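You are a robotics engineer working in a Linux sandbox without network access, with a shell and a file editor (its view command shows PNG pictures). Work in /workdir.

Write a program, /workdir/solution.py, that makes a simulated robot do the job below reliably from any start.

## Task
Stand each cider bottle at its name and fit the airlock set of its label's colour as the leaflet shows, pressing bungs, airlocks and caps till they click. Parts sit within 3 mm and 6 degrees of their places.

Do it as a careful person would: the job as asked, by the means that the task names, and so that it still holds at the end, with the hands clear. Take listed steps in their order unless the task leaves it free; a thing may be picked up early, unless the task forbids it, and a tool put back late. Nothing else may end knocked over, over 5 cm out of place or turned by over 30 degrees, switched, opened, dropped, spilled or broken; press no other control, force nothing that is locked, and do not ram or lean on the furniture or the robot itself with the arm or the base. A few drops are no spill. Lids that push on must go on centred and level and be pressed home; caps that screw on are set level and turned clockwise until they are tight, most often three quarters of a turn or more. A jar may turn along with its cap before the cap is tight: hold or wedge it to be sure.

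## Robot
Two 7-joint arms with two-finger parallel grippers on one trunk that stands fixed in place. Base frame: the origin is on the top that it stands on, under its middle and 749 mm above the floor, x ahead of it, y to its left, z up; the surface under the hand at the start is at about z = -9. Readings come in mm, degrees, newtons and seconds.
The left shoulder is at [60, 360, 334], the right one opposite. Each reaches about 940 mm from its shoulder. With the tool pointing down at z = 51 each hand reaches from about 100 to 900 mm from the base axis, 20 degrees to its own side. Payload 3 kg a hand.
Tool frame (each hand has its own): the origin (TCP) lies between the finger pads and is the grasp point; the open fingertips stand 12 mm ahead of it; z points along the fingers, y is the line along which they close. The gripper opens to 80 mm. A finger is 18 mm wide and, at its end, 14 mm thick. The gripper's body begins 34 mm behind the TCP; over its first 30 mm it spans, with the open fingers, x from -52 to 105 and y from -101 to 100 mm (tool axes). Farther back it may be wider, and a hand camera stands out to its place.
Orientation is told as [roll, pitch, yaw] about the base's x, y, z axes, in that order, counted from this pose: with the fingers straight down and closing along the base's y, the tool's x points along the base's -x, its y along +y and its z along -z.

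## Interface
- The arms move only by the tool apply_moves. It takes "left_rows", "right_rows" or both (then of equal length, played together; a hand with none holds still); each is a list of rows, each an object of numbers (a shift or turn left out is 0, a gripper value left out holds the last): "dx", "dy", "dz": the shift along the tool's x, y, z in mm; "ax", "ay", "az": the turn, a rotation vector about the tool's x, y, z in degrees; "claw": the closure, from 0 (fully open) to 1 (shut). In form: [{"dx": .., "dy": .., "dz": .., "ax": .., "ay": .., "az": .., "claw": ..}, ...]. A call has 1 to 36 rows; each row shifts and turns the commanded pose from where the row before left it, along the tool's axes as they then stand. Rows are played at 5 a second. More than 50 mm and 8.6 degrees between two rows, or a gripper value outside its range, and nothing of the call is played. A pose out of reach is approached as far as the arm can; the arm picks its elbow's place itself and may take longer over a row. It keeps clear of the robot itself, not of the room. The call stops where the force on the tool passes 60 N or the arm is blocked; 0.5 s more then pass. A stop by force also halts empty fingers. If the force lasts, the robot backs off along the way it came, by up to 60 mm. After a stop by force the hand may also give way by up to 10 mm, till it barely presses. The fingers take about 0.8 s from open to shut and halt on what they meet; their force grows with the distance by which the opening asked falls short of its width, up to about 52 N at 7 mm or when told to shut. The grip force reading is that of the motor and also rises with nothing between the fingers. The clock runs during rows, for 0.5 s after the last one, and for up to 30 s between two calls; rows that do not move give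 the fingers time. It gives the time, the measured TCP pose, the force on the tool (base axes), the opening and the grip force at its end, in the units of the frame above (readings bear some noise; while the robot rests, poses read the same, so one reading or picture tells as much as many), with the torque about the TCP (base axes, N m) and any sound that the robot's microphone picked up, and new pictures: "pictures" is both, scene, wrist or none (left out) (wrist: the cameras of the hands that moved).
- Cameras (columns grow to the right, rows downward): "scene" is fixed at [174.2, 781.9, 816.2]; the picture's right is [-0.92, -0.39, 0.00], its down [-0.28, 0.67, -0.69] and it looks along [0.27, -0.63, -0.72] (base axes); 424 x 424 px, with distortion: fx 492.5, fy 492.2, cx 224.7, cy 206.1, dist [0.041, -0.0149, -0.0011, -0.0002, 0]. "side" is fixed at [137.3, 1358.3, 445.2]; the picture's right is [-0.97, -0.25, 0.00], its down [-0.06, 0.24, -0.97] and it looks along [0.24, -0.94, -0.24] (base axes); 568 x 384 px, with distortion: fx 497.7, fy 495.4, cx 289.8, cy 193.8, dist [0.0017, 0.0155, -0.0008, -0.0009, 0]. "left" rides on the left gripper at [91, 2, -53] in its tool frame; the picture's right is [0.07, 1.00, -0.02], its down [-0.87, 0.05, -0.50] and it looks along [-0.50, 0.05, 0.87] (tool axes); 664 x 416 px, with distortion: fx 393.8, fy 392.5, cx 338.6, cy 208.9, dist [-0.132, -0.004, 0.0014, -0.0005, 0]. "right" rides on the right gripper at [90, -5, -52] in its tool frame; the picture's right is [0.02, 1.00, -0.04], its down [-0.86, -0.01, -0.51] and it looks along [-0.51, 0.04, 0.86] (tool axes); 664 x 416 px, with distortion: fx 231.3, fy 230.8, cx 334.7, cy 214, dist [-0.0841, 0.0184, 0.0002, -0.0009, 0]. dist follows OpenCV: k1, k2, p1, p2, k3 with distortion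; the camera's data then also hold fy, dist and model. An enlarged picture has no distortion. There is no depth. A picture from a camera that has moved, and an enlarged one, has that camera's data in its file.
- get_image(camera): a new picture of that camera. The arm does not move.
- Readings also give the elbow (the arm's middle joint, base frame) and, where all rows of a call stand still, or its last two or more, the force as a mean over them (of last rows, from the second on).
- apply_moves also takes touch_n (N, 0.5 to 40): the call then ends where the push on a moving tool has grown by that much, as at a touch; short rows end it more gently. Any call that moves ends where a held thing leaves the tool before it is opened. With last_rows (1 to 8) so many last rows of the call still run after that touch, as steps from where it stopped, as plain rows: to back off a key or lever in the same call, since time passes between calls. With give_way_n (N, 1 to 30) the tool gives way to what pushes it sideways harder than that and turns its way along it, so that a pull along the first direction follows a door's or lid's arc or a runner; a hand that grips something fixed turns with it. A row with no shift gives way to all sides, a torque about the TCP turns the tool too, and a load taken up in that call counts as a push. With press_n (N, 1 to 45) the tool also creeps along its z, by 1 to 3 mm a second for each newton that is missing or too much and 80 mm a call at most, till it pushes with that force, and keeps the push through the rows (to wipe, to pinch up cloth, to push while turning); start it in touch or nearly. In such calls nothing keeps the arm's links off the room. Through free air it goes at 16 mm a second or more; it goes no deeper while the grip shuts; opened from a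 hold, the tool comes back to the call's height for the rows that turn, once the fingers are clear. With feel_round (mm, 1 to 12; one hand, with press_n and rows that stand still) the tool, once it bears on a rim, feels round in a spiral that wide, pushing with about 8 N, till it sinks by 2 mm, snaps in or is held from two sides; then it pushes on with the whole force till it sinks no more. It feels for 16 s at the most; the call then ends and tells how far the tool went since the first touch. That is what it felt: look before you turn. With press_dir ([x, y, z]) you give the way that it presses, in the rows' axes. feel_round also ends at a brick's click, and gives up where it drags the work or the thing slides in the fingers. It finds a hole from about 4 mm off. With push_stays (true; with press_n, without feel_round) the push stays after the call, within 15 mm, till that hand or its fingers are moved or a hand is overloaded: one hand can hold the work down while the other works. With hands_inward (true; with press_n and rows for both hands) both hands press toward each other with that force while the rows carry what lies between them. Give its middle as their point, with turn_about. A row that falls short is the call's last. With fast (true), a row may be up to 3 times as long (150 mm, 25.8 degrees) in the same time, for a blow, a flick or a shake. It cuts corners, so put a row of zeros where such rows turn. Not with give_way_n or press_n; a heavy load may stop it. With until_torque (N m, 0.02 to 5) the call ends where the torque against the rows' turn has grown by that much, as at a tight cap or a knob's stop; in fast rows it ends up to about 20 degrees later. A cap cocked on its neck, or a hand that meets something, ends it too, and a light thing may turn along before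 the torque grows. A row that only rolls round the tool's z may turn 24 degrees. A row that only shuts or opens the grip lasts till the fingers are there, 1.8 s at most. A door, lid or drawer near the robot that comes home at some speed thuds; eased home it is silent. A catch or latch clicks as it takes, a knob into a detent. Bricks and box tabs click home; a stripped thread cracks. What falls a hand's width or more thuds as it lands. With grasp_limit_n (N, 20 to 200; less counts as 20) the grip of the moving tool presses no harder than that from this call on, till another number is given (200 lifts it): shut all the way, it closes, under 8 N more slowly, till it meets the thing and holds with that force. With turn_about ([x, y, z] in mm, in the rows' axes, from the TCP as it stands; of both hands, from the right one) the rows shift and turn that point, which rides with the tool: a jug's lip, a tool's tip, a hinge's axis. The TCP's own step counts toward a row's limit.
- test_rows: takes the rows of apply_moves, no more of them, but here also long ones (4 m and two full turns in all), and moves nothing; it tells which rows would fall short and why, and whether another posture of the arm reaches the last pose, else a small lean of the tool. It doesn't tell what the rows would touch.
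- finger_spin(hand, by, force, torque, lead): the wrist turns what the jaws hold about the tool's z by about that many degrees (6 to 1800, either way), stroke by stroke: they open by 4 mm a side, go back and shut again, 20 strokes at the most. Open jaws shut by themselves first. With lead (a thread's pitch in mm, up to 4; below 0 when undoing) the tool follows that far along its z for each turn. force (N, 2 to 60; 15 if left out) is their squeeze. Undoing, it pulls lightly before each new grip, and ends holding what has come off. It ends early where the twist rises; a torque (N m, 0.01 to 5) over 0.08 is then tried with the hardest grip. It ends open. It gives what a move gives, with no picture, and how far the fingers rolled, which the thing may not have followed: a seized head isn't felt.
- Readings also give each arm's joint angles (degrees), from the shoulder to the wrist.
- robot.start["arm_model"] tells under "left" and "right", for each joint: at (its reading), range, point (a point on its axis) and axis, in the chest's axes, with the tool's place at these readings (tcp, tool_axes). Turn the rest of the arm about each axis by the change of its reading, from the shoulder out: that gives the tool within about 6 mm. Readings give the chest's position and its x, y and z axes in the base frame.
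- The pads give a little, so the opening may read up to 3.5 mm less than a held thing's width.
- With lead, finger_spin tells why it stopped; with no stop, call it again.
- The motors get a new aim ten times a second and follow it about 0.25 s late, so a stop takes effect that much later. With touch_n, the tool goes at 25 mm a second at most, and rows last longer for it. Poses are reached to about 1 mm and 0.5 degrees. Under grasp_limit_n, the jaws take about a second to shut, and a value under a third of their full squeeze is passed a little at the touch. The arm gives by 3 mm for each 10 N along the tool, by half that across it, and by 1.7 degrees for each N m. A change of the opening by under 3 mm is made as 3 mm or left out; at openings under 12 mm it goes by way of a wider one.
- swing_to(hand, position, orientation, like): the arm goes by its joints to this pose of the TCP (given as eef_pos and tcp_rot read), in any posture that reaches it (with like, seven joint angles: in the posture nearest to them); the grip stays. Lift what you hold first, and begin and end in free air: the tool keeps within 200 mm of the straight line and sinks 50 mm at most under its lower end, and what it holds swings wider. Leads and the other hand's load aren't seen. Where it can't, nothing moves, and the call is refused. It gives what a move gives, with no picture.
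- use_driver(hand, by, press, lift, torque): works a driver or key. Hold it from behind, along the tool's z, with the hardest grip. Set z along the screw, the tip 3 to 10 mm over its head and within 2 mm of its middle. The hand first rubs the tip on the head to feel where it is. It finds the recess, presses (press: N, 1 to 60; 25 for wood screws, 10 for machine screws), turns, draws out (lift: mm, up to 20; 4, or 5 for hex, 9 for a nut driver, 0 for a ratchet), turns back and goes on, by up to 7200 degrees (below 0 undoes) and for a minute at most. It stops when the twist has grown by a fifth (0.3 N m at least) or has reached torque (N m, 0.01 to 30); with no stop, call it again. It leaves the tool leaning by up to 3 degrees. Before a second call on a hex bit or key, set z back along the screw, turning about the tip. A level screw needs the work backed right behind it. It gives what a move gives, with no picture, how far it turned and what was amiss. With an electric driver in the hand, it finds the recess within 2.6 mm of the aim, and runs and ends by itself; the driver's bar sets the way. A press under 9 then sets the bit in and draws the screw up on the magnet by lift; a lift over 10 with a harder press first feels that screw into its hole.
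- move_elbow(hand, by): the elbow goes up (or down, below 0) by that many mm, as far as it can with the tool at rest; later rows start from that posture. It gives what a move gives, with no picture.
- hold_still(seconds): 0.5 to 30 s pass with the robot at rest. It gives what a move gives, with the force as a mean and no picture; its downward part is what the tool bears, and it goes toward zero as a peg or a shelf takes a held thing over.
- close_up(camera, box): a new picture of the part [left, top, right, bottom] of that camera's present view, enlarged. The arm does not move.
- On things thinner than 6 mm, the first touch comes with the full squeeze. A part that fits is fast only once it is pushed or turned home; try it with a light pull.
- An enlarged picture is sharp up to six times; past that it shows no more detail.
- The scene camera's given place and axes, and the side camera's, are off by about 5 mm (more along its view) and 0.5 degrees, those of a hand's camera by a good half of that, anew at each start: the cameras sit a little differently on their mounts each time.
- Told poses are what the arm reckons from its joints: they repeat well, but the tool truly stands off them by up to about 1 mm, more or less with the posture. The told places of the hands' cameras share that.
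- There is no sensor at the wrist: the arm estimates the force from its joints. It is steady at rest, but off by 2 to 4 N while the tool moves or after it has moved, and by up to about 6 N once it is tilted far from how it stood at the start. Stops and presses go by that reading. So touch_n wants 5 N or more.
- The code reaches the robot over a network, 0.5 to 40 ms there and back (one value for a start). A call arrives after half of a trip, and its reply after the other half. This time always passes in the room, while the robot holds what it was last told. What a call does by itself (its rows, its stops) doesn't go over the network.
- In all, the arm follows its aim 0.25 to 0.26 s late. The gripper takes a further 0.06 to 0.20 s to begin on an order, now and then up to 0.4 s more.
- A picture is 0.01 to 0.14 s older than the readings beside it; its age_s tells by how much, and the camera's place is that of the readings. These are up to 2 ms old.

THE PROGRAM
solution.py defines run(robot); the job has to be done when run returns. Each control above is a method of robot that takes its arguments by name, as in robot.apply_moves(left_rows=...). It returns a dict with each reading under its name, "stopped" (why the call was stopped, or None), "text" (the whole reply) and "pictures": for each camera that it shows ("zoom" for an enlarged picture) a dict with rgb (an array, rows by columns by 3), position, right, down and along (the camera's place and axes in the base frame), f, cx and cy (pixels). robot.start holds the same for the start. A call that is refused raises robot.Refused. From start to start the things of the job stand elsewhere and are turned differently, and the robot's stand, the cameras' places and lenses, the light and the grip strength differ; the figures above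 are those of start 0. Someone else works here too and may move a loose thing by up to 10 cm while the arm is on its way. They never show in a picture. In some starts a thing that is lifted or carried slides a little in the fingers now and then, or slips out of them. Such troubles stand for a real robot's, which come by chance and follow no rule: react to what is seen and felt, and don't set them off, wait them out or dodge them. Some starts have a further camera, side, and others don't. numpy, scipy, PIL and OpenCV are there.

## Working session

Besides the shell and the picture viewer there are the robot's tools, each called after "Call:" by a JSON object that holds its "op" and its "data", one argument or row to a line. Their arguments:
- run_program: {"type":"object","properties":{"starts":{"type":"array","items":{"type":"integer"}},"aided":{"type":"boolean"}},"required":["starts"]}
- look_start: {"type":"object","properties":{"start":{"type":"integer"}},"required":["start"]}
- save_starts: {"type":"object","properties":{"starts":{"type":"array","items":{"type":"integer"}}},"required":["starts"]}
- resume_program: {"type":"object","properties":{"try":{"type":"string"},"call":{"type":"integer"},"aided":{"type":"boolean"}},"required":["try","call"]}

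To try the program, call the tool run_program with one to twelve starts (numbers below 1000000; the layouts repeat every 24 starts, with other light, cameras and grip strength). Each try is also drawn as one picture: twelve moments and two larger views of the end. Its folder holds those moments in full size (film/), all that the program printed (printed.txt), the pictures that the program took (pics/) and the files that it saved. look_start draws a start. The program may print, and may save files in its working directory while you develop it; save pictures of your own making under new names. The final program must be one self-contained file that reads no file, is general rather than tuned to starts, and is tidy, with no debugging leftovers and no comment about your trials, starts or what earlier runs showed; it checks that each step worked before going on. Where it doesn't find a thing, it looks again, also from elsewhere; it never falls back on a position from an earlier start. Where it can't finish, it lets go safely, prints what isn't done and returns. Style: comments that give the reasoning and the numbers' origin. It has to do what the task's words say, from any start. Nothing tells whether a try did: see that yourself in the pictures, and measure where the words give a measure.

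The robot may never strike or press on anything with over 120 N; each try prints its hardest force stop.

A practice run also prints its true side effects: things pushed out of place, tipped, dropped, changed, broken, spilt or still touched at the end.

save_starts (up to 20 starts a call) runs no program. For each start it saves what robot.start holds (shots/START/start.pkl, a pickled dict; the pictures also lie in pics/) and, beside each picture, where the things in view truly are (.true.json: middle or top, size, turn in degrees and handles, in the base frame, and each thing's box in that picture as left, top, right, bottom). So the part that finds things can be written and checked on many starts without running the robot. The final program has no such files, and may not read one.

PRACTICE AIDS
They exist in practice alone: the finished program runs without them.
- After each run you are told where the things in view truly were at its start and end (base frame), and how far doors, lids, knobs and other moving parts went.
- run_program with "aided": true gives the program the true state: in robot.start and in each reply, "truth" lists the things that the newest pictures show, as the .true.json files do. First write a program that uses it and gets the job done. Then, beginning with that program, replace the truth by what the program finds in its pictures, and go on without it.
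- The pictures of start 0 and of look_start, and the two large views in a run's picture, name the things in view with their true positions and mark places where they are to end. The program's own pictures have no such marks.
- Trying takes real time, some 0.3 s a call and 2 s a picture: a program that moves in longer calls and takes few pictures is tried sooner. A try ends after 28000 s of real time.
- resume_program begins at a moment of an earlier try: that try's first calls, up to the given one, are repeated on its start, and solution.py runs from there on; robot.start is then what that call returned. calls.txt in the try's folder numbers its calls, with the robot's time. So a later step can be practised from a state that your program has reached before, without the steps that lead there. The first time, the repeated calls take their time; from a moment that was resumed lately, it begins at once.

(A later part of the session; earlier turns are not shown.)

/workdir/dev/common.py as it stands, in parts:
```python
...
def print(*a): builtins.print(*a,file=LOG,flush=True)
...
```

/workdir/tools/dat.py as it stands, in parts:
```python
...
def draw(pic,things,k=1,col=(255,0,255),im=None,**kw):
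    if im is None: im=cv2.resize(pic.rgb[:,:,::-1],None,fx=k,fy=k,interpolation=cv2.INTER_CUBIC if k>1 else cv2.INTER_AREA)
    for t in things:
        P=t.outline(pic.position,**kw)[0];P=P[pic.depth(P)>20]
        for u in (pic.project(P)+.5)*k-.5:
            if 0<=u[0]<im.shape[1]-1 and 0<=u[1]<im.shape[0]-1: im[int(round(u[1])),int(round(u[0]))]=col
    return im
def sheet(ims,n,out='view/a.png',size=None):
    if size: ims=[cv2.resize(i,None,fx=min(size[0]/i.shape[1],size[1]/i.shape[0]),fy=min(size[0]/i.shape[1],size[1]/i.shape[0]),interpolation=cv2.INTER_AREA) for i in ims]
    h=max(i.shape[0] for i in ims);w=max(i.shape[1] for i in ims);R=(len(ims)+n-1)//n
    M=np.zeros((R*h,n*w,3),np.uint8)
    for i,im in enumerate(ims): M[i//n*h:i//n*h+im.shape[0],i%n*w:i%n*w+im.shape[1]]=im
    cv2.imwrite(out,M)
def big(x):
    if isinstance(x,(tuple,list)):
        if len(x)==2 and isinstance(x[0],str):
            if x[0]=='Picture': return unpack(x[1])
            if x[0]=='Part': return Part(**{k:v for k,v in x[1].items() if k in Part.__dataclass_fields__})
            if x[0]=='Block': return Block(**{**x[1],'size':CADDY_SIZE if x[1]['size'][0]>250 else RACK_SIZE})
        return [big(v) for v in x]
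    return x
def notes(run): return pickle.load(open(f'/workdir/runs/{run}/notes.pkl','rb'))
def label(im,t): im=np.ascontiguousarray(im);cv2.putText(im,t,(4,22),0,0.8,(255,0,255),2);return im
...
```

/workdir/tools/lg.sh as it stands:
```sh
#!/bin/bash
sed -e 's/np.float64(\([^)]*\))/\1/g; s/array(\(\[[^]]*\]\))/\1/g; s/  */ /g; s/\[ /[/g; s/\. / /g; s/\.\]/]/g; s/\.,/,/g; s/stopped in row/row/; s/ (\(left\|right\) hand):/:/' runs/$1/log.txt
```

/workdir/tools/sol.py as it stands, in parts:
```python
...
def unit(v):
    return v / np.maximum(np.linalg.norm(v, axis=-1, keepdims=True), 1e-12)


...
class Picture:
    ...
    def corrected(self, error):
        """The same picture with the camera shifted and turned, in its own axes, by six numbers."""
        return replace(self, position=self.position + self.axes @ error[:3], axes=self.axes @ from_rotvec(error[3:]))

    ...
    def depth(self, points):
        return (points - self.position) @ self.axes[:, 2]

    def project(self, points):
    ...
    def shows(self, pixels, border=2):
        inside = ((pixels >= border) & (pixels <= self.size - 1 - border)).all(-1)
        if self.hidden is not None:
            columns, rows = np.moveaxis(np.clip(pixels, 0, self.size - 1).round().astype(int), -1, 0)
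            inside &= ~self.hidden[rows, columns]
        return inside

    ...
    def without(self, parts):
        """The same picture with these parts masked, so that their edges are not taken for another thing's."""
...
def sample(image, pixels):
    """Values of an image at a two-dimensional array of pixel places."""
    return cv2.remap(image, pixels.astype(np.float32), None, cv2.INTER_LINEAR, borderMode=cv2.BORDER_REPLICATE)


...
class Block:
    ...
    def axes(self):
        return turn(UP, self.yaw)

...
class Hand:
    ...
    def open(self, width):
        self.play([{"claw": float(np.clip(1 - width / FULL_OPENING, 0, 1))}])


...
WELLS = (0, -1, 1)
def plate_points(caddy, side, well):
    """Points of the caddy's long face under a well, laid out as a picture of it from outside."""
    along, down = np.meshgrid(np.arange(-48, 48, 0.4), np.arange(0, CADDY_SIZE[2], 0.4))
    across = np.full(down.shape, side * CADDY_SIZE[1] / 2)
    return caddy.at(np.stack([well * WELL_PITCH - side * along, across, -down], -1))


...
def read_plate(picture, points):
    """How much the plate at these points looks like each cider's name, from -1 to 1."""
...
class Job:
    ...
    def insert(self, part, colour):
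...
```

Call:
{"op": "run_program", "data": {
  "starts": [17,18,2,5,7,9,20,22],
  "aided": true
}}

```text
start 17: the program ran to its end; ended at 1387 s after 1103 calls; force stops 0; side effects: none; picture: runs/031_start17/film.png
truly, at the start (base frame, mm): bottle caddy middle [266.0, 173.0, 8.0], turned -127.0 degrees; apple cider bottle middle [316.0, 399.0, 63.0], turned -144.0 degrees; airlock bell middle [233.0, -48.0, 9.0], turned 96.0 degrees; pear cider bottle middle [448.0, 302.0, 63.0], turned -69.0 degrees; airlock bell middle [204.0, 377.0, 9.0], turned 54.0 degrees; cherry cider bottle middle [360.0, 520.0, 63.0], turned 18.0 degrees; airlock bell middle [184.0, 4.0, 9.0], turned -84.0 degrees; green bung middle [249.0, -94.0, 5.0], turned -121.0 degrees; green airlock middle [365.0, -148.0, 39.0], turned -53.0 degrees; green airlock cap middle [105.0, -200.0, -2.0], turned -154.0 degrees; yellow bung middle [471.0, -150.0, 5.0], turned 35.0 degrees; yellow airlock middle [436.0, -23.0, 8.0], turned -39.0 degrees; yellow airlock cap middle [223.0, -177.0, -2.0], turned -91.0 degrees; red bung middle [520.0, 531.0, 5.0], turned -5.0 degrees; red airlock middle [344.0, -206.0, 39.0], turned 28.0 degrees; red airlock cap middle [211.0, -238.0, -2.0], turned 59.0 degrees
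truly, at the end (base frame, mm): bottle caddy middle [266.0, 173.0, 8.0], turned -127.0 degrees; apple cider bottle middle [323.0, 249.0, 70.0], turned -76.0 degrees; airlock bell middle [265.0, 175.0, 180.0], turned 107.0 degrees; pear cider bottle middle [265.0, 174.0, 70.0], turned -79.0 degrees; airlock bell middle [209.0, 99.0, 180.0], turned -65.0 degrees; cherry cider bottle middle [210.0, 98.0, 70.0], turned -62.0 degrees; airlock bell middle [322.0, 248.0, 180.0], turned 27.0 degrees; green bung middle [323.0, 249.0, 140.0], turned 169.0 degrees; green airlock middle [323.0, 249.0, 171.0], turned 56.0 degrees; green airlock cap middle [323.0, 249.0, 207.0], turned 126.0 degrees; yellow bung middle [265.0, 174.0, 140.0], turned -17.0 degrees; yellow airlock middle [265.0, 174.0, 171.0], turned -2.0 degrees; yellow airlock cap middle [265.0, 174.0, 207.0], turned -87.0 degrees; red bung middle [210.0, 98.0, 140.0], turned -74.0 degrees; red airlock middle [210.0, 98.0, 171.0], turned 8.0 degrees; red airlock cap middle [210.0, 98.0, 207.0], turned -41.0 degrees

start 18: the program ran to its end; ended at 1404 s after 1144 calls; force stops 0; side effects: none; picture: runs/031_start18/film.png
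truly, at the start (base frame, mm): bottle caddy middle [265.0, -223.0, 14.0], turned -46.0 degrees; apple cider bottle middle [256.0, 66.0, 73.0], turned 54.0 degrees; airlock bell middle [433.0, -221.0, 15.0], turned 165.0 degrees; pear cider bottle middle [209.0, 168.0, 73.0], turned -71.0 degrees; airlock bell middle [310.0, -416.0, 15.0], turned 12.0 degrees; cherry cider bottle middle [404.0, 162.0, 73.0], turned 73.0 degrees; airlock bell middle [415.0, -158.0, 15.0], turned 118.0 degrees; green bung middle [265.0, -395.0, 11.0], turned -73.0 degrees; green airlock middle [736.0, -351.0, 15.0], turned -157.0 degrees; green airlock cap middle [214.0, -598.0, 4.0], turned -4.0 degrees; yellow bung middle [260.0, -497.0, 11.0], turned -88.0 degrees; yellow airlock middle [511.0, -339.0, 15.0], turned 42.0 degrees; yellow airlock cap middle [356.0, -545.0, 4.0], turned -20.0 degrees; red bung middle [395.0, -4.0, 11.0], turned -94.0 degrees; red airlock middle [594.0, -441.0, 15.0], turned 112.0 degrees; red airlock cap middle [375.0, -387.0, 4.0], turned 45.0 degrees
truly, at the end (base frame, mm): bottle caddy middle [265.0, -224.0, 14.0], turned -46.0 degrees; apple cider bottle middle [196.0, -152.0, 81.0], turned -75.0 degrees; airlock bell middle [267.0, -224.0, 198.0], turned 149.0 degrees; pear cider bottle middle [265.0, -224.0, 81.0], turned -21.0 degrees; airlock bell middle [195.0, -152.0, 198.0], turned 91.0 degrees; cherry cider bottle middle [334.0, -297.0, 81.0], turned -67.0 degrees; airlock bell middle [333.0, -298.0, 198.0], turned 88.0 degrees; green bung middle [196.0, -152.0, 155.0], turned 47.0 degrees; green airlock middle [196.0, -152.0, 188.0], turned 35.0 degrees; green airlock cap middle [196.0, -152.0, 228.0], turned 29.0 degrees; yellow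 bung middle [265.0, -224.0, 155.0], turned -29.0 degrees; yellow airlock middle [265.0, -224.0, 188.0], turned 0.0 degrees; yellow airlock cap middle [265.0, -224.0, 228.0], turned 40.0 degrees; red bung middle [334.0, -297.0, 155.0], turned 177.0 degrees; red airlock middle [334.0, -297.0, 188.0], turned 159.0 degrees; red airlock cap middle [334.0, -297.0, 228.0], turned 115.0 degrees

start 2: the program ran to its end; ended at 827 s after 763 calls; force stops 0; side effects: none; picture: runs/031_start2/film.png
truly, at the start (base frame, mm): bottle caddy middle [196.0, 151.0, 14.0], turned -174.0 degrees; apple cider bottle middle [227.0, 301.0, 72.0], turned 97.0 degrees; airlock bell middle [550.0, 267.0, 15.0], turned -164.0 degrees; pear cider bottle middle [350.0, 423.0, 72.0], turned -104.0 degrees; airlock bell middle [389.0, 35.0, 15.0], turned -81.0 degrees; cherry cider bottle middle [400.0, 211.0, 72.0], turned -99.0 degrees; airlock bell middle [567.0, -93.0, 15.0], turned -81.0 degrees; green bung middle [364.0, -121.0, 11.0], turned -56.0 degrees; green airlock middle [325.0, -430.0, 15.0], turned 24.0 degrees; green airlock cap middle [300.0, -200.0, 5.0], turned 103.0 degrees; yellow bung middle [242.0, -127.0, 11.0], turned 115.0 degrees; yellow airlock middle [443.0, -67.0, 15.0], turned -22.0 degrees; yellow airlock cap middle [236.0, -309.0, 5.0], turned -95.0 degrees; red bung middle [221.0, -197.0, 11.0], turned -107.0 degrees; red airlock middle [370.0, -235.0, 15.0], turned 36.0 degrees; red airlock cap middle [91.0, -228.0, 5.0], turned -160.0 degrees
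truly, at the end (base frame, mm): bottle caddy middle [202.0, 205.0, 14.0], turned -175.0 degrees; apple cider bottle middle [227.0, 301.0, 72.0], turned 97.0 degrees; airlock bell middle [550.0, 267.0, 15.0], turned -164.0 degrees; pear cider bottle middle [350.0, 423.0, 72.0], turned -104.0 degrees; airlock bell middle [389.0, 35.0, 15.0], turned -81.0 degrees; cherry cider bottle middle [400.0, 211.0, 72.0], turned -99.0 degrees; airlock bell middle [567.0, -93.0, 15.0], turned -81.0 degrees; green bung middle [364.0, -121.0, 11.0], turned -56.0 degrees; green airlock middle [325.0, -430.0, 15.0], turned 24.0 degrees; green airlock cap middle [300.0, -200.0, 5.0], turned 103.0 degrees; yellow bung middle [242.0, -127.0, 11.0], turned 115.0 degrees; yellow airlock middle [443.0, -67.0, 15.0], turned -22.0 degrees; yellow airlock cap middle [236.0, -309.0, 5.0], turned -95.0 degrees; red bung middle [221.0, -197.0, 11.0], turned -107.0 degrees; red airlock middle [370.0, -235.0, 15.0], turned 36.0 degrees; red airlock cap middle [91.0, -228.0, 5.0], turned -160.0 degrees

start 5: the program ran to its end; ended at 572 s after 447 calls; force stops 0; side effects: al apple is still touched; picture: runs/031_start5/film.png
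truly, at the start (base frame, mm): bottle caddy middle [254.0, 175.0, 8.0], turned -7.0 degrees; apple cider bottle middle [355.0, 469.0, 66.0], turned -44.0 degrees; airlock bell middle [381.0, -121.0, 9.0], turned -6.0 degrees; pear cider bottle middle [236.0, 421.0, 66.0], turned -27.0 degrees; airlock bell middle [469.0, 40.0, 9.0], turned -84.0 degrees; cherry cider bottle middle [438.0, 365.0, 66.0], turned 164.0 degrees; airlock bell middle [408.0, -166.0, 9.0], turned -78.0 degrees; green bung middle [170.0, -238.0, 5.0], turned 2.0 degrees; green airlock middle [480.0, -379.0, 9.0], turned -155.0 degrees; green airlock cap middle [249.0, -221.0, -2.0], turned 44.0 degrees; yellow bung middle [268.0, 0.0, 5.0], turned -176.0 degrees; yellow airlock middle [543.0, -90.0, 41.0], turned -163.0 degrees; yellow airlock cap middle [357.0, -433.0, -2.0], turned -126.0 degrees; red bung middle [415.0, 275.0, 5.0], turned -50.0 degrees; red airlock middle [374.0, -261.0, 9.0], turned -93.0 degrees; red airlock cap middle [66.0, -220.0, -2.0], turned 124.0 degrees
truly, at the end (base frame, mm): bottle caddy middle [254.0, 175.0, 8.0], turned -7.0 degrees; apple cider bottle middle [158.0, 187.0, 124.0], turned 35.0 degrees; airlock bell middle [381.0, -121.0, 9.0], turned -6.0 degrees; pear cider bottle middle [253.0, 175.0, 73.0], turned 33.0 degrees; airlock bell middle [469.0, 40.0, 9.0], turned -84.0 degrees; cherry cider bottle middle [438.0, 365.0, 66.0], turned 164.0 degrees; airlock bell middle [408.0, -166.0, 9.0], turned -78.0 degrees; green bung middle [170.0, -238.0, 5.0], turned 2.0 degrees; green airlock middle [480.0, -379.0, 9.0], turned -155.0 degrees; green airlock cap middle [249.0, -221.0, -2.0], turned 44.0 degrees; yellow bung middle [268.0, 0.0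, 5.0], turned -176.0 degrees; yellow airlock middle [543.0, -90.0, 41.0], turned -163.0 degrees; yellow airlock cap middle [357.0, -433.0, -2.0], turned -126.0 degrees; red bung middle [415.0, 275.0, 5.0], turned -50.0 degrees; red airlock middle [374.0, -261.0, 9.0], turned -93.0 degrees

start 7: the program ran to its end; ended at 2453 s after 1988 calls; force stops 0; side effects: none; picture: runs/031_start7/film.png
truly, at the start (base frame, mm): bottle caddy middle [394.0, 66.0, 9.0], turned -4.0 degrees; apple cider bottle middle [347.0, 509.0, 63.0], turned -34.0 degrees; airlock bell middle [316.0, -18.0, 10.0], turned 98.0 degrees; pear cider bottle middle [420.0, 384.0, 63.0], turned 37.0 degrees; airlock bell middle [409.0, -13.0, 10.0], turned 18.0 degrees; cherry cider bottle middle [149.0, 261.0, 63.0], turned 4.0 degrees; airlock bell middle [148.0, 68.0, 10.0], turned -132.0 degrees; green bung middle [442.0, 256.0, 6.0], turned 98.0 degrees; green airlock middle [375.0, -331.0, 9.0], turned -46.0 degrees; green airlock cap middle [163.0, -256.0, -1.0], turned -173.0 degrees; yellow bung middle [240.0, -122.0, 6.0], turned 90.0 degrees; yellow airlock middle [358.0, -77.0, 9.0], turned -82.0 degrees; yellow airlock cap middle [294.0, -240.0, -1.0], turned 21.0 degrees; red bung middle [122.0, -25.0, 6.0], turned -43.0 degrees; red airlock middle [507.0, -108.0, 9.0], turned 95.0 degrees; red airlock cap middle [102.0, -195.0, -1.0], turned -170.0 degrees
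truly, at the end (base frame, mm): bottle caddy middle [394.0, 66.0, 9.0], turned -4.0 degrees; apple cider bottle middle [573.0, -25.0, 23.0], turned 76.0 degrees; airlock bell middle [394.0, 67.0, 179.0], turned 148.0 degrees; pear cider bottle middle [395.0, 66.0, 71.0], turned 77.0 degrees; airlock bell middle [488.0, 59.0, 179.0], turned 108.0 degrees; cherry cider bottle middle [487.0, 59.0, 71.0], turned 24.0 degrees; airlock bell middle [148.0, 68.0, 10.0], turned -132.0 degrees; green bung middle [442.0, 256.0, 6.0], turned 98.0 degrees; green airlock middle [375.0, -331.0, 9.0], turned -46.0 degrees; green airlock cap middle [163.0, -256.0, -1.0], turned -173.0 degrees; yellow bung middle [395.0, 66.0, 140.0], turned 142.0 degrees; yellow airlock middle [395.0, 66.0, 170.0], turned -53.0 degrees; yellow airlock cap middle [395.0, 66.0, 206.0], turned 1.0 degrees; red bung middle [487.0, 59.0, 140.0], turned -20.0 degrees; red airlock middle [487.0, 59.0, 170.0], turned 26.0 degrees; red airlock cap middle [487.0, 59.0, 206.0], turned 149.0 degrees

start 9: the program ran to its end; ended at 1292 s after 1047 calls; force stops 0; side effects: none; picture: runs/031_start9/film.png
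truly, at the start (base frame, mm): bottle caddy middle [319.0, 71.0, 9.0], turned -94.0 degrees; apple cider bottle middle [264.0, 334.0, 65.0], turned 162.0 degrees; airlock bell middle [343.0, 318.0, 10.0], turned 118.0 degrees; pear cider bottle middle [469.0, 236.0, 65.0], turned -153.0 degrees; airlock bell middle [400.0, -38.0, 10.0], turned 59.0 degrees; cherry cider bottle middle [360.0, 468.0, 65.0], turned -48.0 degrees; airlock bell middle [456.0, -254.0, 10.0], turned 156.0 degrees; green bung middle [156.0, -31.0, 6.0], turned -99.0 degrees; green airlock middle [434.0, -377.0, 10.0], turned 143.0 degrees; green airlock cap middle [287.0, -229.0, -1.0], turned -149.0 degrees; yellow bung middle [246.0, -153.0, 6.0], turned -95.0 degrees; yellow airlock middle [538.0, -172.0, 10.0], turned 29.0 degrees; yellow airlock cap middle [208.0, -235.0, -1.0], turned -124.0 degrees; red bung middle [450.0, 165.0, 6.0], turned 31.0 degrees; red airlock middle [363.0, -212.0, 42.0], turned -71.0 degrees; red airlock cap middle [34.0, -209.0, -1.0], turned -86.0 degrees
truly, at the end (base frame, mm): bottle caddy middle [319.0, 71.0, 9.0], turned -94.0 degrees; apple cider bottle middle [326.0, 167.0, 73.0], turned 175.0 degrees; airlock bell middle [319.0, 71.0, 185.0], turned 178.0 degrees; pear cider bottle middle [319.0, 72.0, 73.0], turned -173.0 degrees; airlock bell middle [312.0, -23.0, 185.0], turned 62.0 degrees; cherry cider bottle middle [312.0, -24.0, 73.0], turned -149.0 degrees; airlock bell middle [325.0, 167.0, 185.0], turned -167.0 degrees; green bung middle [326.0, 167.0, 144.0], turned 158.0 degrees; green airlock middle [326.0, 167.0, 176.0], turned 9.0 degrees; green airlock cap middle [326.0, 167.0, 213.0], turned 148.0 degrees; yellow bung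 middle [319.0, 72.0, 144.0], turned 22.0 degrees; yellow airlock middle [319.0, 72.0, 176.0], turned -20.0 degrees; yellow airlock cap middle [319.0, 72.0, 213.0], turned 166.0 degrees; red bung middle [312.0, -24.0, 144.0], turned -15.0 degrees; red airlock middle [312.0, -24.0, 176.0], turned -100.0 degrees; red airlock cap middle [312.0, -24.0, 213.0], turned -89.0 degrees

start 20: the program ran to its end; ended at 1180 s after 1002 calls; force stops 0; side effects: none; picture: runs/031_start20/film.png
truly, at the start (base frame, mm): bottle caddy middle [392.0, 170.0, 15.0], turned 84.0 degrees; apple cider bottle middle [544.0, 388.0, 71.0], turned -67.0 degrees; airlock bell middle [457.0, 2.0, 16.0], turned -77.0 degrees; pear cider bottle middle [337.0, 559.0, 71.0], turned -9.0 degrees; airlock bell middle [77.0, -101.0, 16.0], turned 135.0 degrees; cherry cider bottle middle [276.0, 313.0, 71.0], turned 110.0 degrees; airlock bell middle [238.0, 53.0, 16.0], turned 103.0 degrees; green bung middle [291.0, 225.0, 12.0], turned -101.0 degrees; green airlock middle [310.0, -303.0, 15.0], turned -96.0 degrees; green airlock cap middle [327.0, -43.0, 5.0], turned 106.0 degrees; yellow bung middle [315.0, 381.0, 12.0], turned 56.0 degrees; yellow airlock middle [228.0, -124.0, 15.0], turned 81.0 degrees; yellow airlock cap middle [54.0, -158.0, 5.0], turned 39.0 degrees; red bung middle [234.0, -21.0, 12.0], turned -5.0 degrees; red airlock middle [322.0, -192.0, 15.0], turned 126.0 degrees; red airlock cap middle [179.0, -154.0, 5.0], turned -89.0 degrees
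truly, at the end (base frame, mm): bottle caddy middle [392.0, 170.0, 15.0], turned 84.0 degrees; apple cider bottle middle [383.0, 76.0, 79.0], turned -135.0 degrees; airlock bell middle [390.0, 171.0, 190.0], turned -107.0 degrees; pear cider bottle middle [392.0, 170.0, 79.0], turned -69.0 degrees; airlock bell middle [403.0, 266.0, 190.0], turned -165.0 degrees; cherry cider bottle middle [403.0, 266.0, 79.0], turned 80.0 degrees; airlock bell middle [382.0, 77.0, 190.0], turned 111.0 degrees; green bung middle [383.0, 76.0, 149.0], turned -69.0 degrees; green airlock middle [383.0, 76.0, 181.0], turned -26.0 degrees; green airlock cap middle [383.0, 76.0, 218.0], turned -145.0 degrees; yellow bung middle [392.0, 170.0, 149.0], turned 135.0 degrees; yellow airlock middle [392.0, 170.0, 181.0], turned -147.0 degrees; yellow airlock cap middle [392.0, 170.0, 218.0], turned 138.0 degrees; red bung middle [403.0, 266.0, 149.0], turned 32.0 degrees; red airlock middle [403.0, 266.0, 181.0], turned 11.0 degrees; red airlock cap middle [403.0, 266.0, 218.0], turned -79.0 degrees

start 22: the program ran to its end; ended at 2278 s after 1899 calls; force stops 0; side effects: none; picture: runs/031_start22/film.png
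truly, at the start (base frame, mm): bottle caddy middle [271.0, 147.0, 6.0], turned -86.0 degrees; apple cider bottle middle [409.0, 420.0, 63.0], turned -39.0 degrees; airlock bell middle [363.0, -30.0, 7.0], turned 19.0 degrees; pear cider bottle middle [438.0, 251.0, 63.0], turned -100.0 degrees; airlock bell middle [159.0, 58.0, 7.0], turned -46.0 degrees; cherry cider bottle middle [318.0, 363.0, 63.0], turned -89.0 degrees; airlock bell middle [205.0, -45.0, 7.0], turned 53.0 degrees; green bung middle [365.0, 208.0, 3.0], turned 143.0 degrees; green airlock middle [550.0, -247.0, 7.0], turned -136.0 degrees; green airlock cap middle [352.0, -301.0, -3.0], turned -165.0 degrees; yellow bung middle [148.0, -145.0, 3.0], turned -119.0 degrees; yellow airlock middle [413.0, 97.0, 7.0], turned -51.0 degrees; yellow airlock cap middle [265.0, -151.0, -3.0], turned 37.0 degrees; red bung middle [231.0, 326.0, 3.0], turned -84.0 degrees; red airlock middle [521.0, -35.0, 7.0], turned 86.0 degrees; red airlock cap middle [284.0, -302.0, -3.0], turned 27.0 degrees
truly, at the end (base frame, mm): bottle caddy middle [271.0, 148.0, 6.0], turned -86.0 degrees; apple cider bottle middle [453.0, 162.0, 21.0], turned 88.0 degrees; airlock bell middle [271.0, 147.0, 182.0], turned 108.0 degrees; pear cider bottle middle [272.0, 148.0, 70.0], turned -100.0 degrees; airlock bell middle [159.0, 58.0, 7.0], turned -46.0 degrees; cherry cider bottle middle [280.0, 52.0, 70.0], turned -18.0 degrees; airlock bell middle [279.0, 50.0, 182.0], turned 37.0 degrees; green bung middle [365.0, 208.0, 3.0], turned 143.0 degrees; green airlock middle [550.0, -247.0, 7.0], turned -136.0 degrees; green airlock cap middle [352.0, -301.0, -3.0], turned -165.0 degrees; yellow bung middle [272.0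, 148.0, 141.0], turned -142.0 degrees; yellow airlock middle [272.0, 148.0, 172.0], turned 29.0 degrees; yellow airlock cap middle [272.0, 148.0, 210.0], turned 27.0 degrees; red bung middle [280.0, 52.0, 141.0], turned -67.0 degrees; red airlock middle [280.0, 52.0, 172.0], turned -15.0 degrees; red airlock cap middle [481.0, 0.0, -3.0], turned 53.0 degrees
```

```bash
cd /workdir && W=1800 python3 tools/sm.py runs/031_*
```

```text
== start17 s0.935 cal0.98/14 rack0.92 min0.3 DONE3 ref0 cpu112: #6 examine green airlock 3 0.59 [366.4 -148.5 38.2] [-0. 0. 1.] | #8 examine red airlock 3 0.66 [344.6 -206.5 39.3] [-0. -0. 1.] | !tip green bottle 0 2.7 | !sabotage. | #26 examine green bottle 3 0.82 [313.9 50. 22.2] [-0.9 -0.3 -0. ] | g-bottle r7.9/-90* | y-airlock r11.0/-60* | w-bell l10.4/-55* | !yellow cap is not where it was. | #124 examine yellow cap 3 0.76 [247.9 -132.8 -1.7] [-0. -0. 1.] | !tip green cap 105 inf | !hand has no room there. | #147 meas r-cap 0 1.0 err[0 2 -2] pr[0 0 -2] t0
== start18 s0.998 cal0.99/14 rack1.0 min0.53 DONE3 ref0 cpu90: !tip green bottle 0 1.1 | !sabotage. | #22 examine green bottle 3 0.8 [456.9 -24.6 29.2] [0.7 0.7 0. ] | g-bottle r7.2/-90* | #29 load g-bottle 88.4 0.81 err[0 0 -1] pr[-1 73 74] t-88 | g-airlock r13.1/-75* | !there is no clear way for arm. | g-airlock r17.2/0* | !tip green cap 105 11.7 | !sabotage. | #126 examine green cap 3 0.71 [400.8 33.1 4.6] [-0. 0. -1.] | g-cap r7.3/-20*
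== start2 s0.974 cal0.53/14 rack0.97 min0.59 rack0.99 min0.6 DONE0 ref0 cpu61: !views of caddy do not agree. | !names on caddy cannot be read. x2 | APPLE: NOT DONE: BOTTLE, BUNG, AIRLOCK, BELL, CAP. | PEAR: NOT DONE: BOTTLE, BUNG, AIRLOCK, BELL, CAP. | CHERRY: NOT DONE: BOTTLE, BUNG, AIRLOCK, BELL, CAP.
== start20 s0.950 cal0.99/16 rack1.0 min0.62 DONE3 ref1 cpu79: !tip green bottle 0 0.3 | !sabotage. | #16 examine green bottle 3 0.83 [524.7 -17.7 29.9] [-0.5 0.9 -0. ] | #19 load g-bottle 56.6 0.83 err[0 0 2] pr[16 -26 59] t-56 | 481 apply r 553.8 [231.1 -98.7 67.8] w 21.8 stopped in row 5 (right hand): held thing left | !yellow airlock is not in fingers. | #59 examine yellow airlock 3 0.77 [198.6 -91.3 15.4] [0. 1. -0.] | !tip green cap 105 12.2 | !sabotage. | #114 examine green cap 3 0.71 [280.3 -62.4 4.7] [0. 0. -1.] | g-cap l8.0/-20*
== start22 s0.951 cal0.99/16 rack0.38 min0.7 DONE1 ref0 cpu226: !tip green bottle 0 1.8 | !sabotage. | #16 examine green bottle 3 0.25 [350.5 193.6 44. ] [1. -0. -0.] | #18 examine green bottle 3 0.36 [476.4 -181. 4.4] [-0.6 -0.8 0. ] | #20 examine green bottle 3 0.13 [747.8 -155.2 18.5] [0. -0.8 0.6] | #22 examine green bottle 2 0.17 [820. -152.2 40. ] [0.1 -0.2 -1. ] | #24 examine green bottle 3 0.18 [768.4 -241.6 27.2] [0.7 -0.3 -0.6] | #26 examine green bottle 3 0.28 [605.2 260.6 20.2] [-0.2 1. 0. ] | #28 examine green bottle 3 0.29 [593.2 479.9 20.3] [0.6 0.6 0.6] | !green bottle is nowhere to be seen. x2 | #30 examine green bottle 2 0.28 [878.8 -74.8 26.1] [0. -0. -1.] | #32 examine green bottle 2 0.22 [808.5 -159.1 51.7] [-0.3 0.8 0.6] | #34 examine green bottle 2 0.27 [879.5 -75.8 22.5] [0. -0. -1.] | #36 examine green bottle 2 0.21 [819.2 -188.3 56.8] [0.3 -0.9 -0. ] | !green bottle is nowhere to be seen. | #38 examine green bottle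 2 0.19 [836.8 -139.2 69. ] [-0. 0. 1.] | #40 examine green bottle 3 0.17 [754.1 -236.9 39. ] [0.5 -0.6 -0.6] | #42 examine green bottle 3 0.3 [571.8 430.6 36.4] [0. -0.8 0.6] | !green bottle is nowhere to be seen. | #44 examine green bottle 2 0.26 [879.4 -75.8 25.4] [-0. 0. -1.] | #46 examine green bottle 2 0.15 [813.4 -174.5 71.1] [0. -0. 1.] | #48 examine green bottle 3 0.2 [718.3 -222. 69.9] [-0.6 0.5 0.6] | #50 examine green bottle 3 0.29 [571.7 430.5 36.5] [0. -0.8 0.6] | !green bottle is nowhere to be seen. | !red airlock is not where it was. | #77 examine red airlock 3 0.94 [628. -25.9 6.7] [0.8 -0.6 -0. ] | r-airlock r8.8/90* | y-airlock l7.5/90* | !tip red cap 105 11.9 | !sabotage. | #125 examine red cap 3 0.69 [481.4 -0.3 -2.6] [0. -0. -1.] | !no hand can get at red cap and bring it to its place. x13 | APPLE: NOT DONE: BOTTLE, BUNG, AIRLOCK, BELL, CAP. | CHERRY: NOT DONE: CAP.
== start5 s0.974 cal0.99/16 rack0.99 min0.21 DONE0 ref0 cpu102: #6 examine yellow airlock 3 0.83 [543.7 -89.3 39.8] [0. 0. 1.] | !tip green bottle 0 2.7 | !sabotage. | #18 examine green bottle 3 0.8 [461. -94.3 22.3] [0.5 -0.9 -0. ] | g-bottle l9.4/-75* | 350 apply l 419.5 [337.9 -62.6 128.8] w 0.0 stopped in row 5 (left hand): held thing left t | !green bottle is not in fingers. | #26 examine green bottle 3 0.77 [375.4 -30.1 22.3] [-0.7 -0.7 0. ] | g-bottle l10.6/90* | #29 load g-bottle 23.7 0.72 err[0 1 -2] pr[3 4 23] t-23 | !there is no room where arm is to go. x37 | !caddy is not seen where it was. x2 | APPLE: NOT DONE: BOTTLE, BUNG, AIRLOCK, BELL, CAP. | PEAR: NOT DONE: BUNG, AIRLOCK, BELL, CAP. | CHERRY: NOT DONE: BOTTLE, BUNG, AIRLOCK, BELL, CAP.
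== start7 s0.925 cal0.99/16 rack1.0 min0.7 DONE2 ref0 cpu234: !tip green bottle 0 2.6 | !sabotage. | #16 examine green bottle 3 0.28 [439.9 -523.2 40.4] [-0.9 0.2 0.3] | #18 examine green bottle 3 0.35 [188.3 -516.3 52.4] [0.7 -0.3 -0.6] | !green bottle is nowhere to be seen. | #20 examine green bottle 3 0.17 [671.1 -350.5 8. ] [-0.1 -1. -0.3] | #22 examine green bottle 1 0.26 [865.3 -228.9 24.4] [0. -0. 1.] | #24 examine green bottle 3 0.29 [598.5 330.8 40.7] [-0.3 0.8 0.6] | #26 examine green bottle 3 0.24 [649.5 223.3 37.7] [0.3 0.9 -0.1] | #28 examine green bottle 3 0.35 [172.2 -521.9 49.2] [0.3 -0.8 -0.6] | #30 examine green bottle 3 0.36 [290.7 -545.8 19.2] [-0.6 0. 0.8] | !green bottle is nowhere to be seen. | #32 examine green bottle 3 0.15 [670.4 -358.1 8.4] [-0.1 -1. -0.2] | #34 examine green bottle 1 0.36 [866.4 -146.3 42.1] [-0.5 -0.3 0.8] | #36 examine green bottle 1 0.34 [874.8 -229. 67.7] [0.9 -0. 0.4] | #38 examine green bottle 3 0.25 [631.7 221.6 56.6] [-0.1 0.9 0.3] | #40 examine green bottle 3 0.34 [172.1 -521.8 49.5] [0.3 -0.7 -0.6] | #42 examine green bottle 3 0.33 [314.2 -542.8 -7.9] [0.2 -0.2 -1. ] | #44 examine green bottle 3 0.37 [273.4 -542.8 -4.4] [0.7 -0.3 -0.6] | !green bottle is nowhere to be seen. | #46 examine green bottle 3 0.16 [670.8 -356.3 7.2] [-0.1 -1. -0.2] | #48 examine green bottle 1 0.43 [874.6 -141.4 28.9] [-0.5 -0.3 0.8] | #50 examine green bottle 1 0.26 [864.8 -228.9 25.2] [0. -0. 1.] | #52 examine green bottle 3 0.27 [599.4 328.7 39.8] [-0.3 0.8 0.6] | #54 examine green bottle 3 0.23 [637.8 194.2 42.4] [-0.3 -1. 0. ] | #56 examine green bottle 3 0.35 [172.3 -521.7 48.8] [0.3 -0.8 -0.6] | #58 examine green bottle 3 0.35 [284. -542. -3.6] [-0.7 -0.3 -0.6] | !green bottle is nowhere to be seen. | #60 examine green bottle 1 0.17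 [818.6 -205.8 15.3] [0.9 -0. 0.3] | #62 examine green bottle 
== start9 s0.952 cal0.99/16 rack0.98 min0.34 DONE3 ref4 cpu87: #6 examine red airlock 3 0.77 [362.6 -211.9 41.5] [0. 0. 1.] | !tip green bottle 0 2.6 | !sabotage. | #19 examine green bottle 3 0.74 [442.8 17.4 65.5] [0. -0. 1.] | #22 load g-bottle 0.7 0.72 err[-2 -1 3] pr[0 -1 8] t1 | #48 meas g-bung 0 1.0 err[-2 1 -1] pr[-1 0 -2] t0 | #67 meas g-bung 0 1.0 err[-2 0 0] pr[-2 1 0] t0 | !tip green cap 105 13.1 | !sabotage. | #110 examine green cap 3 0.7 [480.1 -22.8 -0.1] [0. 0. -1.] | g-cap r8.5/-20* | #120 meas g-cap 0 0.99 err[-1 2 -1] pr[0 0 -1] t0 | !arm did not get where it was sent. x2 | !hand did not get down to red cap. | r-cap r13.5/-43*
```

```bash
cd /workdir && tools/lg.sh 031_start2 | grep -v "^ [0-9]* apply" | cut -c1-200 | sed -n 1,40p; cat > /tmp/t6.py <<'E'
import sys;sys.path.insert(0,'tools')
from dat import *
N=notes('031_start2');ims=[]
for i,(t,x,tr) in enumerate(N):
    if t=='plate' and len(ims)<11:
        p,c,side,well=big(x);im=draw(p,[c]);P=plate_points(c,side,well);u=p.project(P[[0,0,-1,-1],[0,-1,-1,0]]);cv2.polylines(im,[u.astype(np.int32)],True,(0,255,0))
        im[p.hidden]=im[p.hidden]//2+np.uint8([0,0,100]);ims.append(label(im,f'{side} {well} {p.position.round()}'))
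ims.append(cv2.imread(sorted(__import__('glob').glob('runs/031_start2/film/*'))[-1]))
sheet(ims,3,size=(440,280))
E
python3 /tmp/t6.py; ls runs/031_start2/film
```

```text
#0 start 
#1 survey 
#2 calibrated Block(size=[300, 100, 32], top=[197.8, 151.6, 33.7], yaw=5.700447250988149, scale=0.9744855641132674) [[1.6 -1.8 -8 -0.3 -0.1 0.1]
 [-1.3 -4.4 -4.2 -0.3 0.2 0 ]] 0.53 14 
Looking round: the views of the caddy do not agree.
#3 survey 
#4 calibrated Block(size=[300, 100, 32], top=[202.2, 205.2, 29.7], yaw=5.277175977176951, scale=0.9724396385947137) [[2.3 -1.4 -1.8 -0.1 -0.3 0.2]
 [-1.9 -3 2 -0 0.2 0 ]] 0.98 14 
#5 rack Block(size=[200, 60, 30], top=[475.2, -284.8, 27.8], yaw=90.14845265580902, scale=0.9724396385947137) 0.97 
#6 found [0.65, 0.83, 0.6, 0.93, 0.74, 0.91, 0.71, 0.59, 0.81, 0.91, 0.67, 0.94, 0.94, 0.86, 0.78] 
#7 plate -1 0 [0.2, 0.08, -0.14] 
#8 plate -1 -1 [-0.09, 0.16, 0.14] 
#9 plate -1 1 [0.0, 0.0, 0.0] 
#10 plates {(-1, 0): [0.2, 0.08, -0.14], (-1, -1): [-0.09, 0.16, 0.14]} 
#11 plate 1 0 [-0.02, -0.06, 0.09] 
#12 plate 1 -1 [-0.26, 0.27, 0.88] 
#13 plate 1 1 [0.21, -0.12, 0.06] 
#14 plates {(-1, 0): [0.2, 0.08, -0.14], (-1, -1): [-0.09, 0.16, 0.14], (1, 0): [-0.02, -0.06, 0.09], (1, -1): [-0.26, 0.27, 0.88], (1, 1): [0.21, -0.12, 0.06]} 
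#15 plate -1 0 [0.2, 0.08, -0.14] 
#16 plate -1 -1 [-0.09, 0.16, 0.14] 
#17 plate -1 1 [0.0, 0.0, 0.0] 
#18 plates {(-1, 0): [0.2, 0.08, -0.14], (-1, -1): [-0.09, 0.16, 0.14], (1, 0): [-0.02, -0.06, 0.09], (1, -1): [-0.26, 0.27, 0.88], (1, 1): [0.21, -0.12, 0.06]} 
#19 plate 1 0 [-0.01, 0.02, 0.12] 
#20 plate 1 1 [0.21, -0.12, 0.06] 
#21 plates {(-1, 0): [0.2, 0.08, -0.14], (-1, -1): [-0.09, 0.16, 0.14], (1, 0): [-0.01, 0.02, 0.12], (1, -1): [-0.26, 0.27, 0.88], (1, 1): [0.21, -0.12, 0.06]} 
Looking round: the names on the caddy cannot be read.
#22 survey 
#23 calibrated Block(size=[300, 100, 32], top=[202.2, 205.2, 29.8], yaw=5.294738392905851, scale=0.9725129397094436) [[2.4 -1.4 -1.9 -0.1 -0.3 0.2]
 [-2 -3.1 1.9 -0.1 0.3 0 ]] 0.99 14 
#24 rack Block(size=[200, 60, 30], top=[475.5, -284.7, 27.9], yaw=90.11820155833956, scale=0.9725129397094436) 0.99 
#25 found [0.66, 0.84, 0.61, 0.95, 0.74, 0.91, 0.7, 0.6, 0.81, 0.92, 0.65, 0.94, 0.96, 0.87, 0.8] 
#26 plate -1 0 [0.17, 0.1, -0.12] 
#27 plate -1 -1 [-0.05, 0.06, 0.15] 
#28 plate -1 1 [0.0, 0.0, 0.0] 
#29 plates {(-1, 0): [0.17, 0.1, -0.12], (-1, -1): [-0.05, 0.06, 0.15]} 
#30 plate 1 0 [-0.01, 0.03, 0.13] 
#31 plate 1 -1 [-0.06, 0.21, 0.43] 
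#32 plate 1 1 [0.23, -0.13, 0.05] 
#33 plates {(-1, 0): [0.17, 0.1, -0.12], (-1, -1): [-0.05, 0.06, 0.15], (1, 0): [-0.01, 0.03, 0.13], (1, -1): [-0.06, 0.21, 0.43], (1, 1): [0.23, -0.13, 0.05]} 
#34 plate -1 0 [0.17, 0.1, -0.12] 
00_0s.png
01_35s.png
02_70s.png
03_105s.png
04_146s.png
05_204s.png
06_282s.png
07_395s.png
08_543s.png
09_634s.png
10_741s.png
11_827s.png
```

View /workdir/view/a.png

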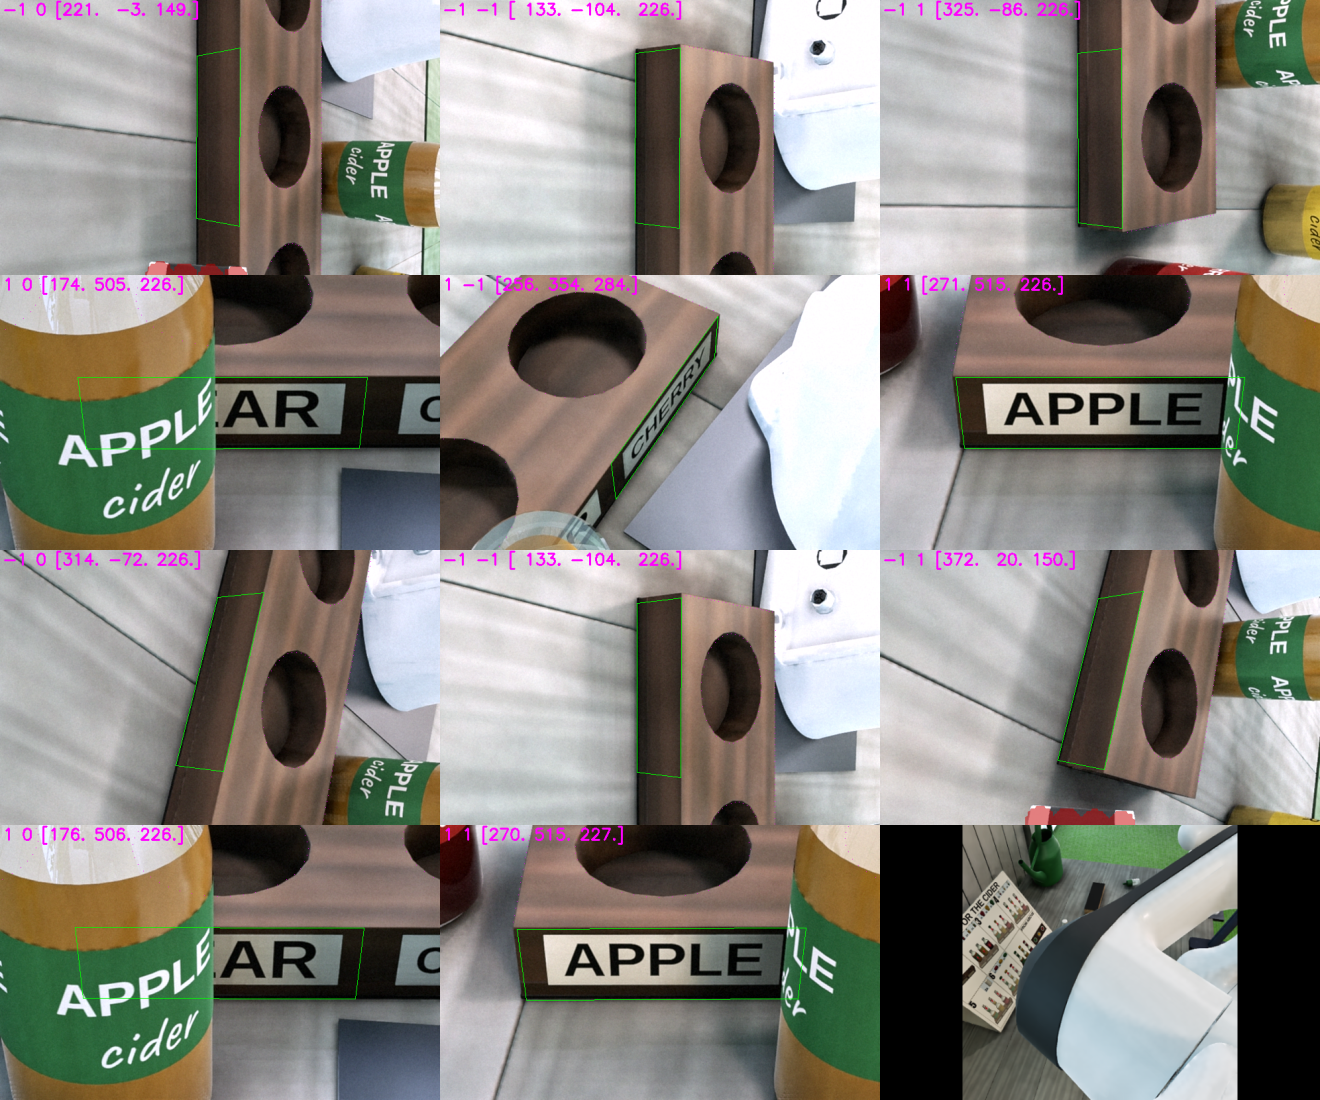

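```bash
cd /workdir && cat > /tmp/t7.py <<'E'
import sys,glob,os;sys.path.insert(0,'tools')
from dat import *
D=[]
for r in sorted(glob.glob('runs/02[0-9]_*')+glob.glob('runs/03*')):
    r=os.path.basename(r)
    try: N=notes(r)
    except Exception as e: continue
    near=None
    for i,(t,x,tr) in enumerate(N):
        if t=='calibrated': caddy,errors,near=big(x);near=[p.corrected(errors[n]) for n,p in near]
        pics=[]
        if t=='found' and near: parts=big(x);pics=near
        if t=='plate': pics=[big(x)[0]]
        for p in pics:
            for side in(-1,1):
                for well in WELLS:
                    P=plate_points(caddy,side,well);f=unit(p.position-P[0,0])@caddy.axes[:,1]*side
                    if f>0.15 and p.depth(P).min()>30:
                        u=p.project(P)
                        front=[q for q in parts if q.state=='loose' and (q.middle-P[0,0])@caddy.axes[:,1]*side>0]
                        m=p.without(front).shows(u)
                        if m.mean()>0.3: D.append(dict(run=r,t=t,side=side,well=well,f=f,im=sample(p.rgb,u),m=m,old=read_plate(p,P),px=np.linalg.norm(u[0,120]-u[-1,120])))
    del N
pickle.dump(D,open('data/plates.pkl','wb'));print(len(D))
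best={}
for d in D:
    k=(d['run'][4:],d['old'].argmax())
    if d['old'].max()>.5 and d['px']>best.get(k,{'px':0})['px']: best[k]=d
ims=[d['im'][:,:,::-1] for k,d in sorted(best.items(),key=lambda kv:kv[0][::-1])]
sheet(ims,6)
E
time python3 /tmp/t7.py
```

```text
516
real	0m15.549s
user	0m14.752s
sys	0m0.908s
```

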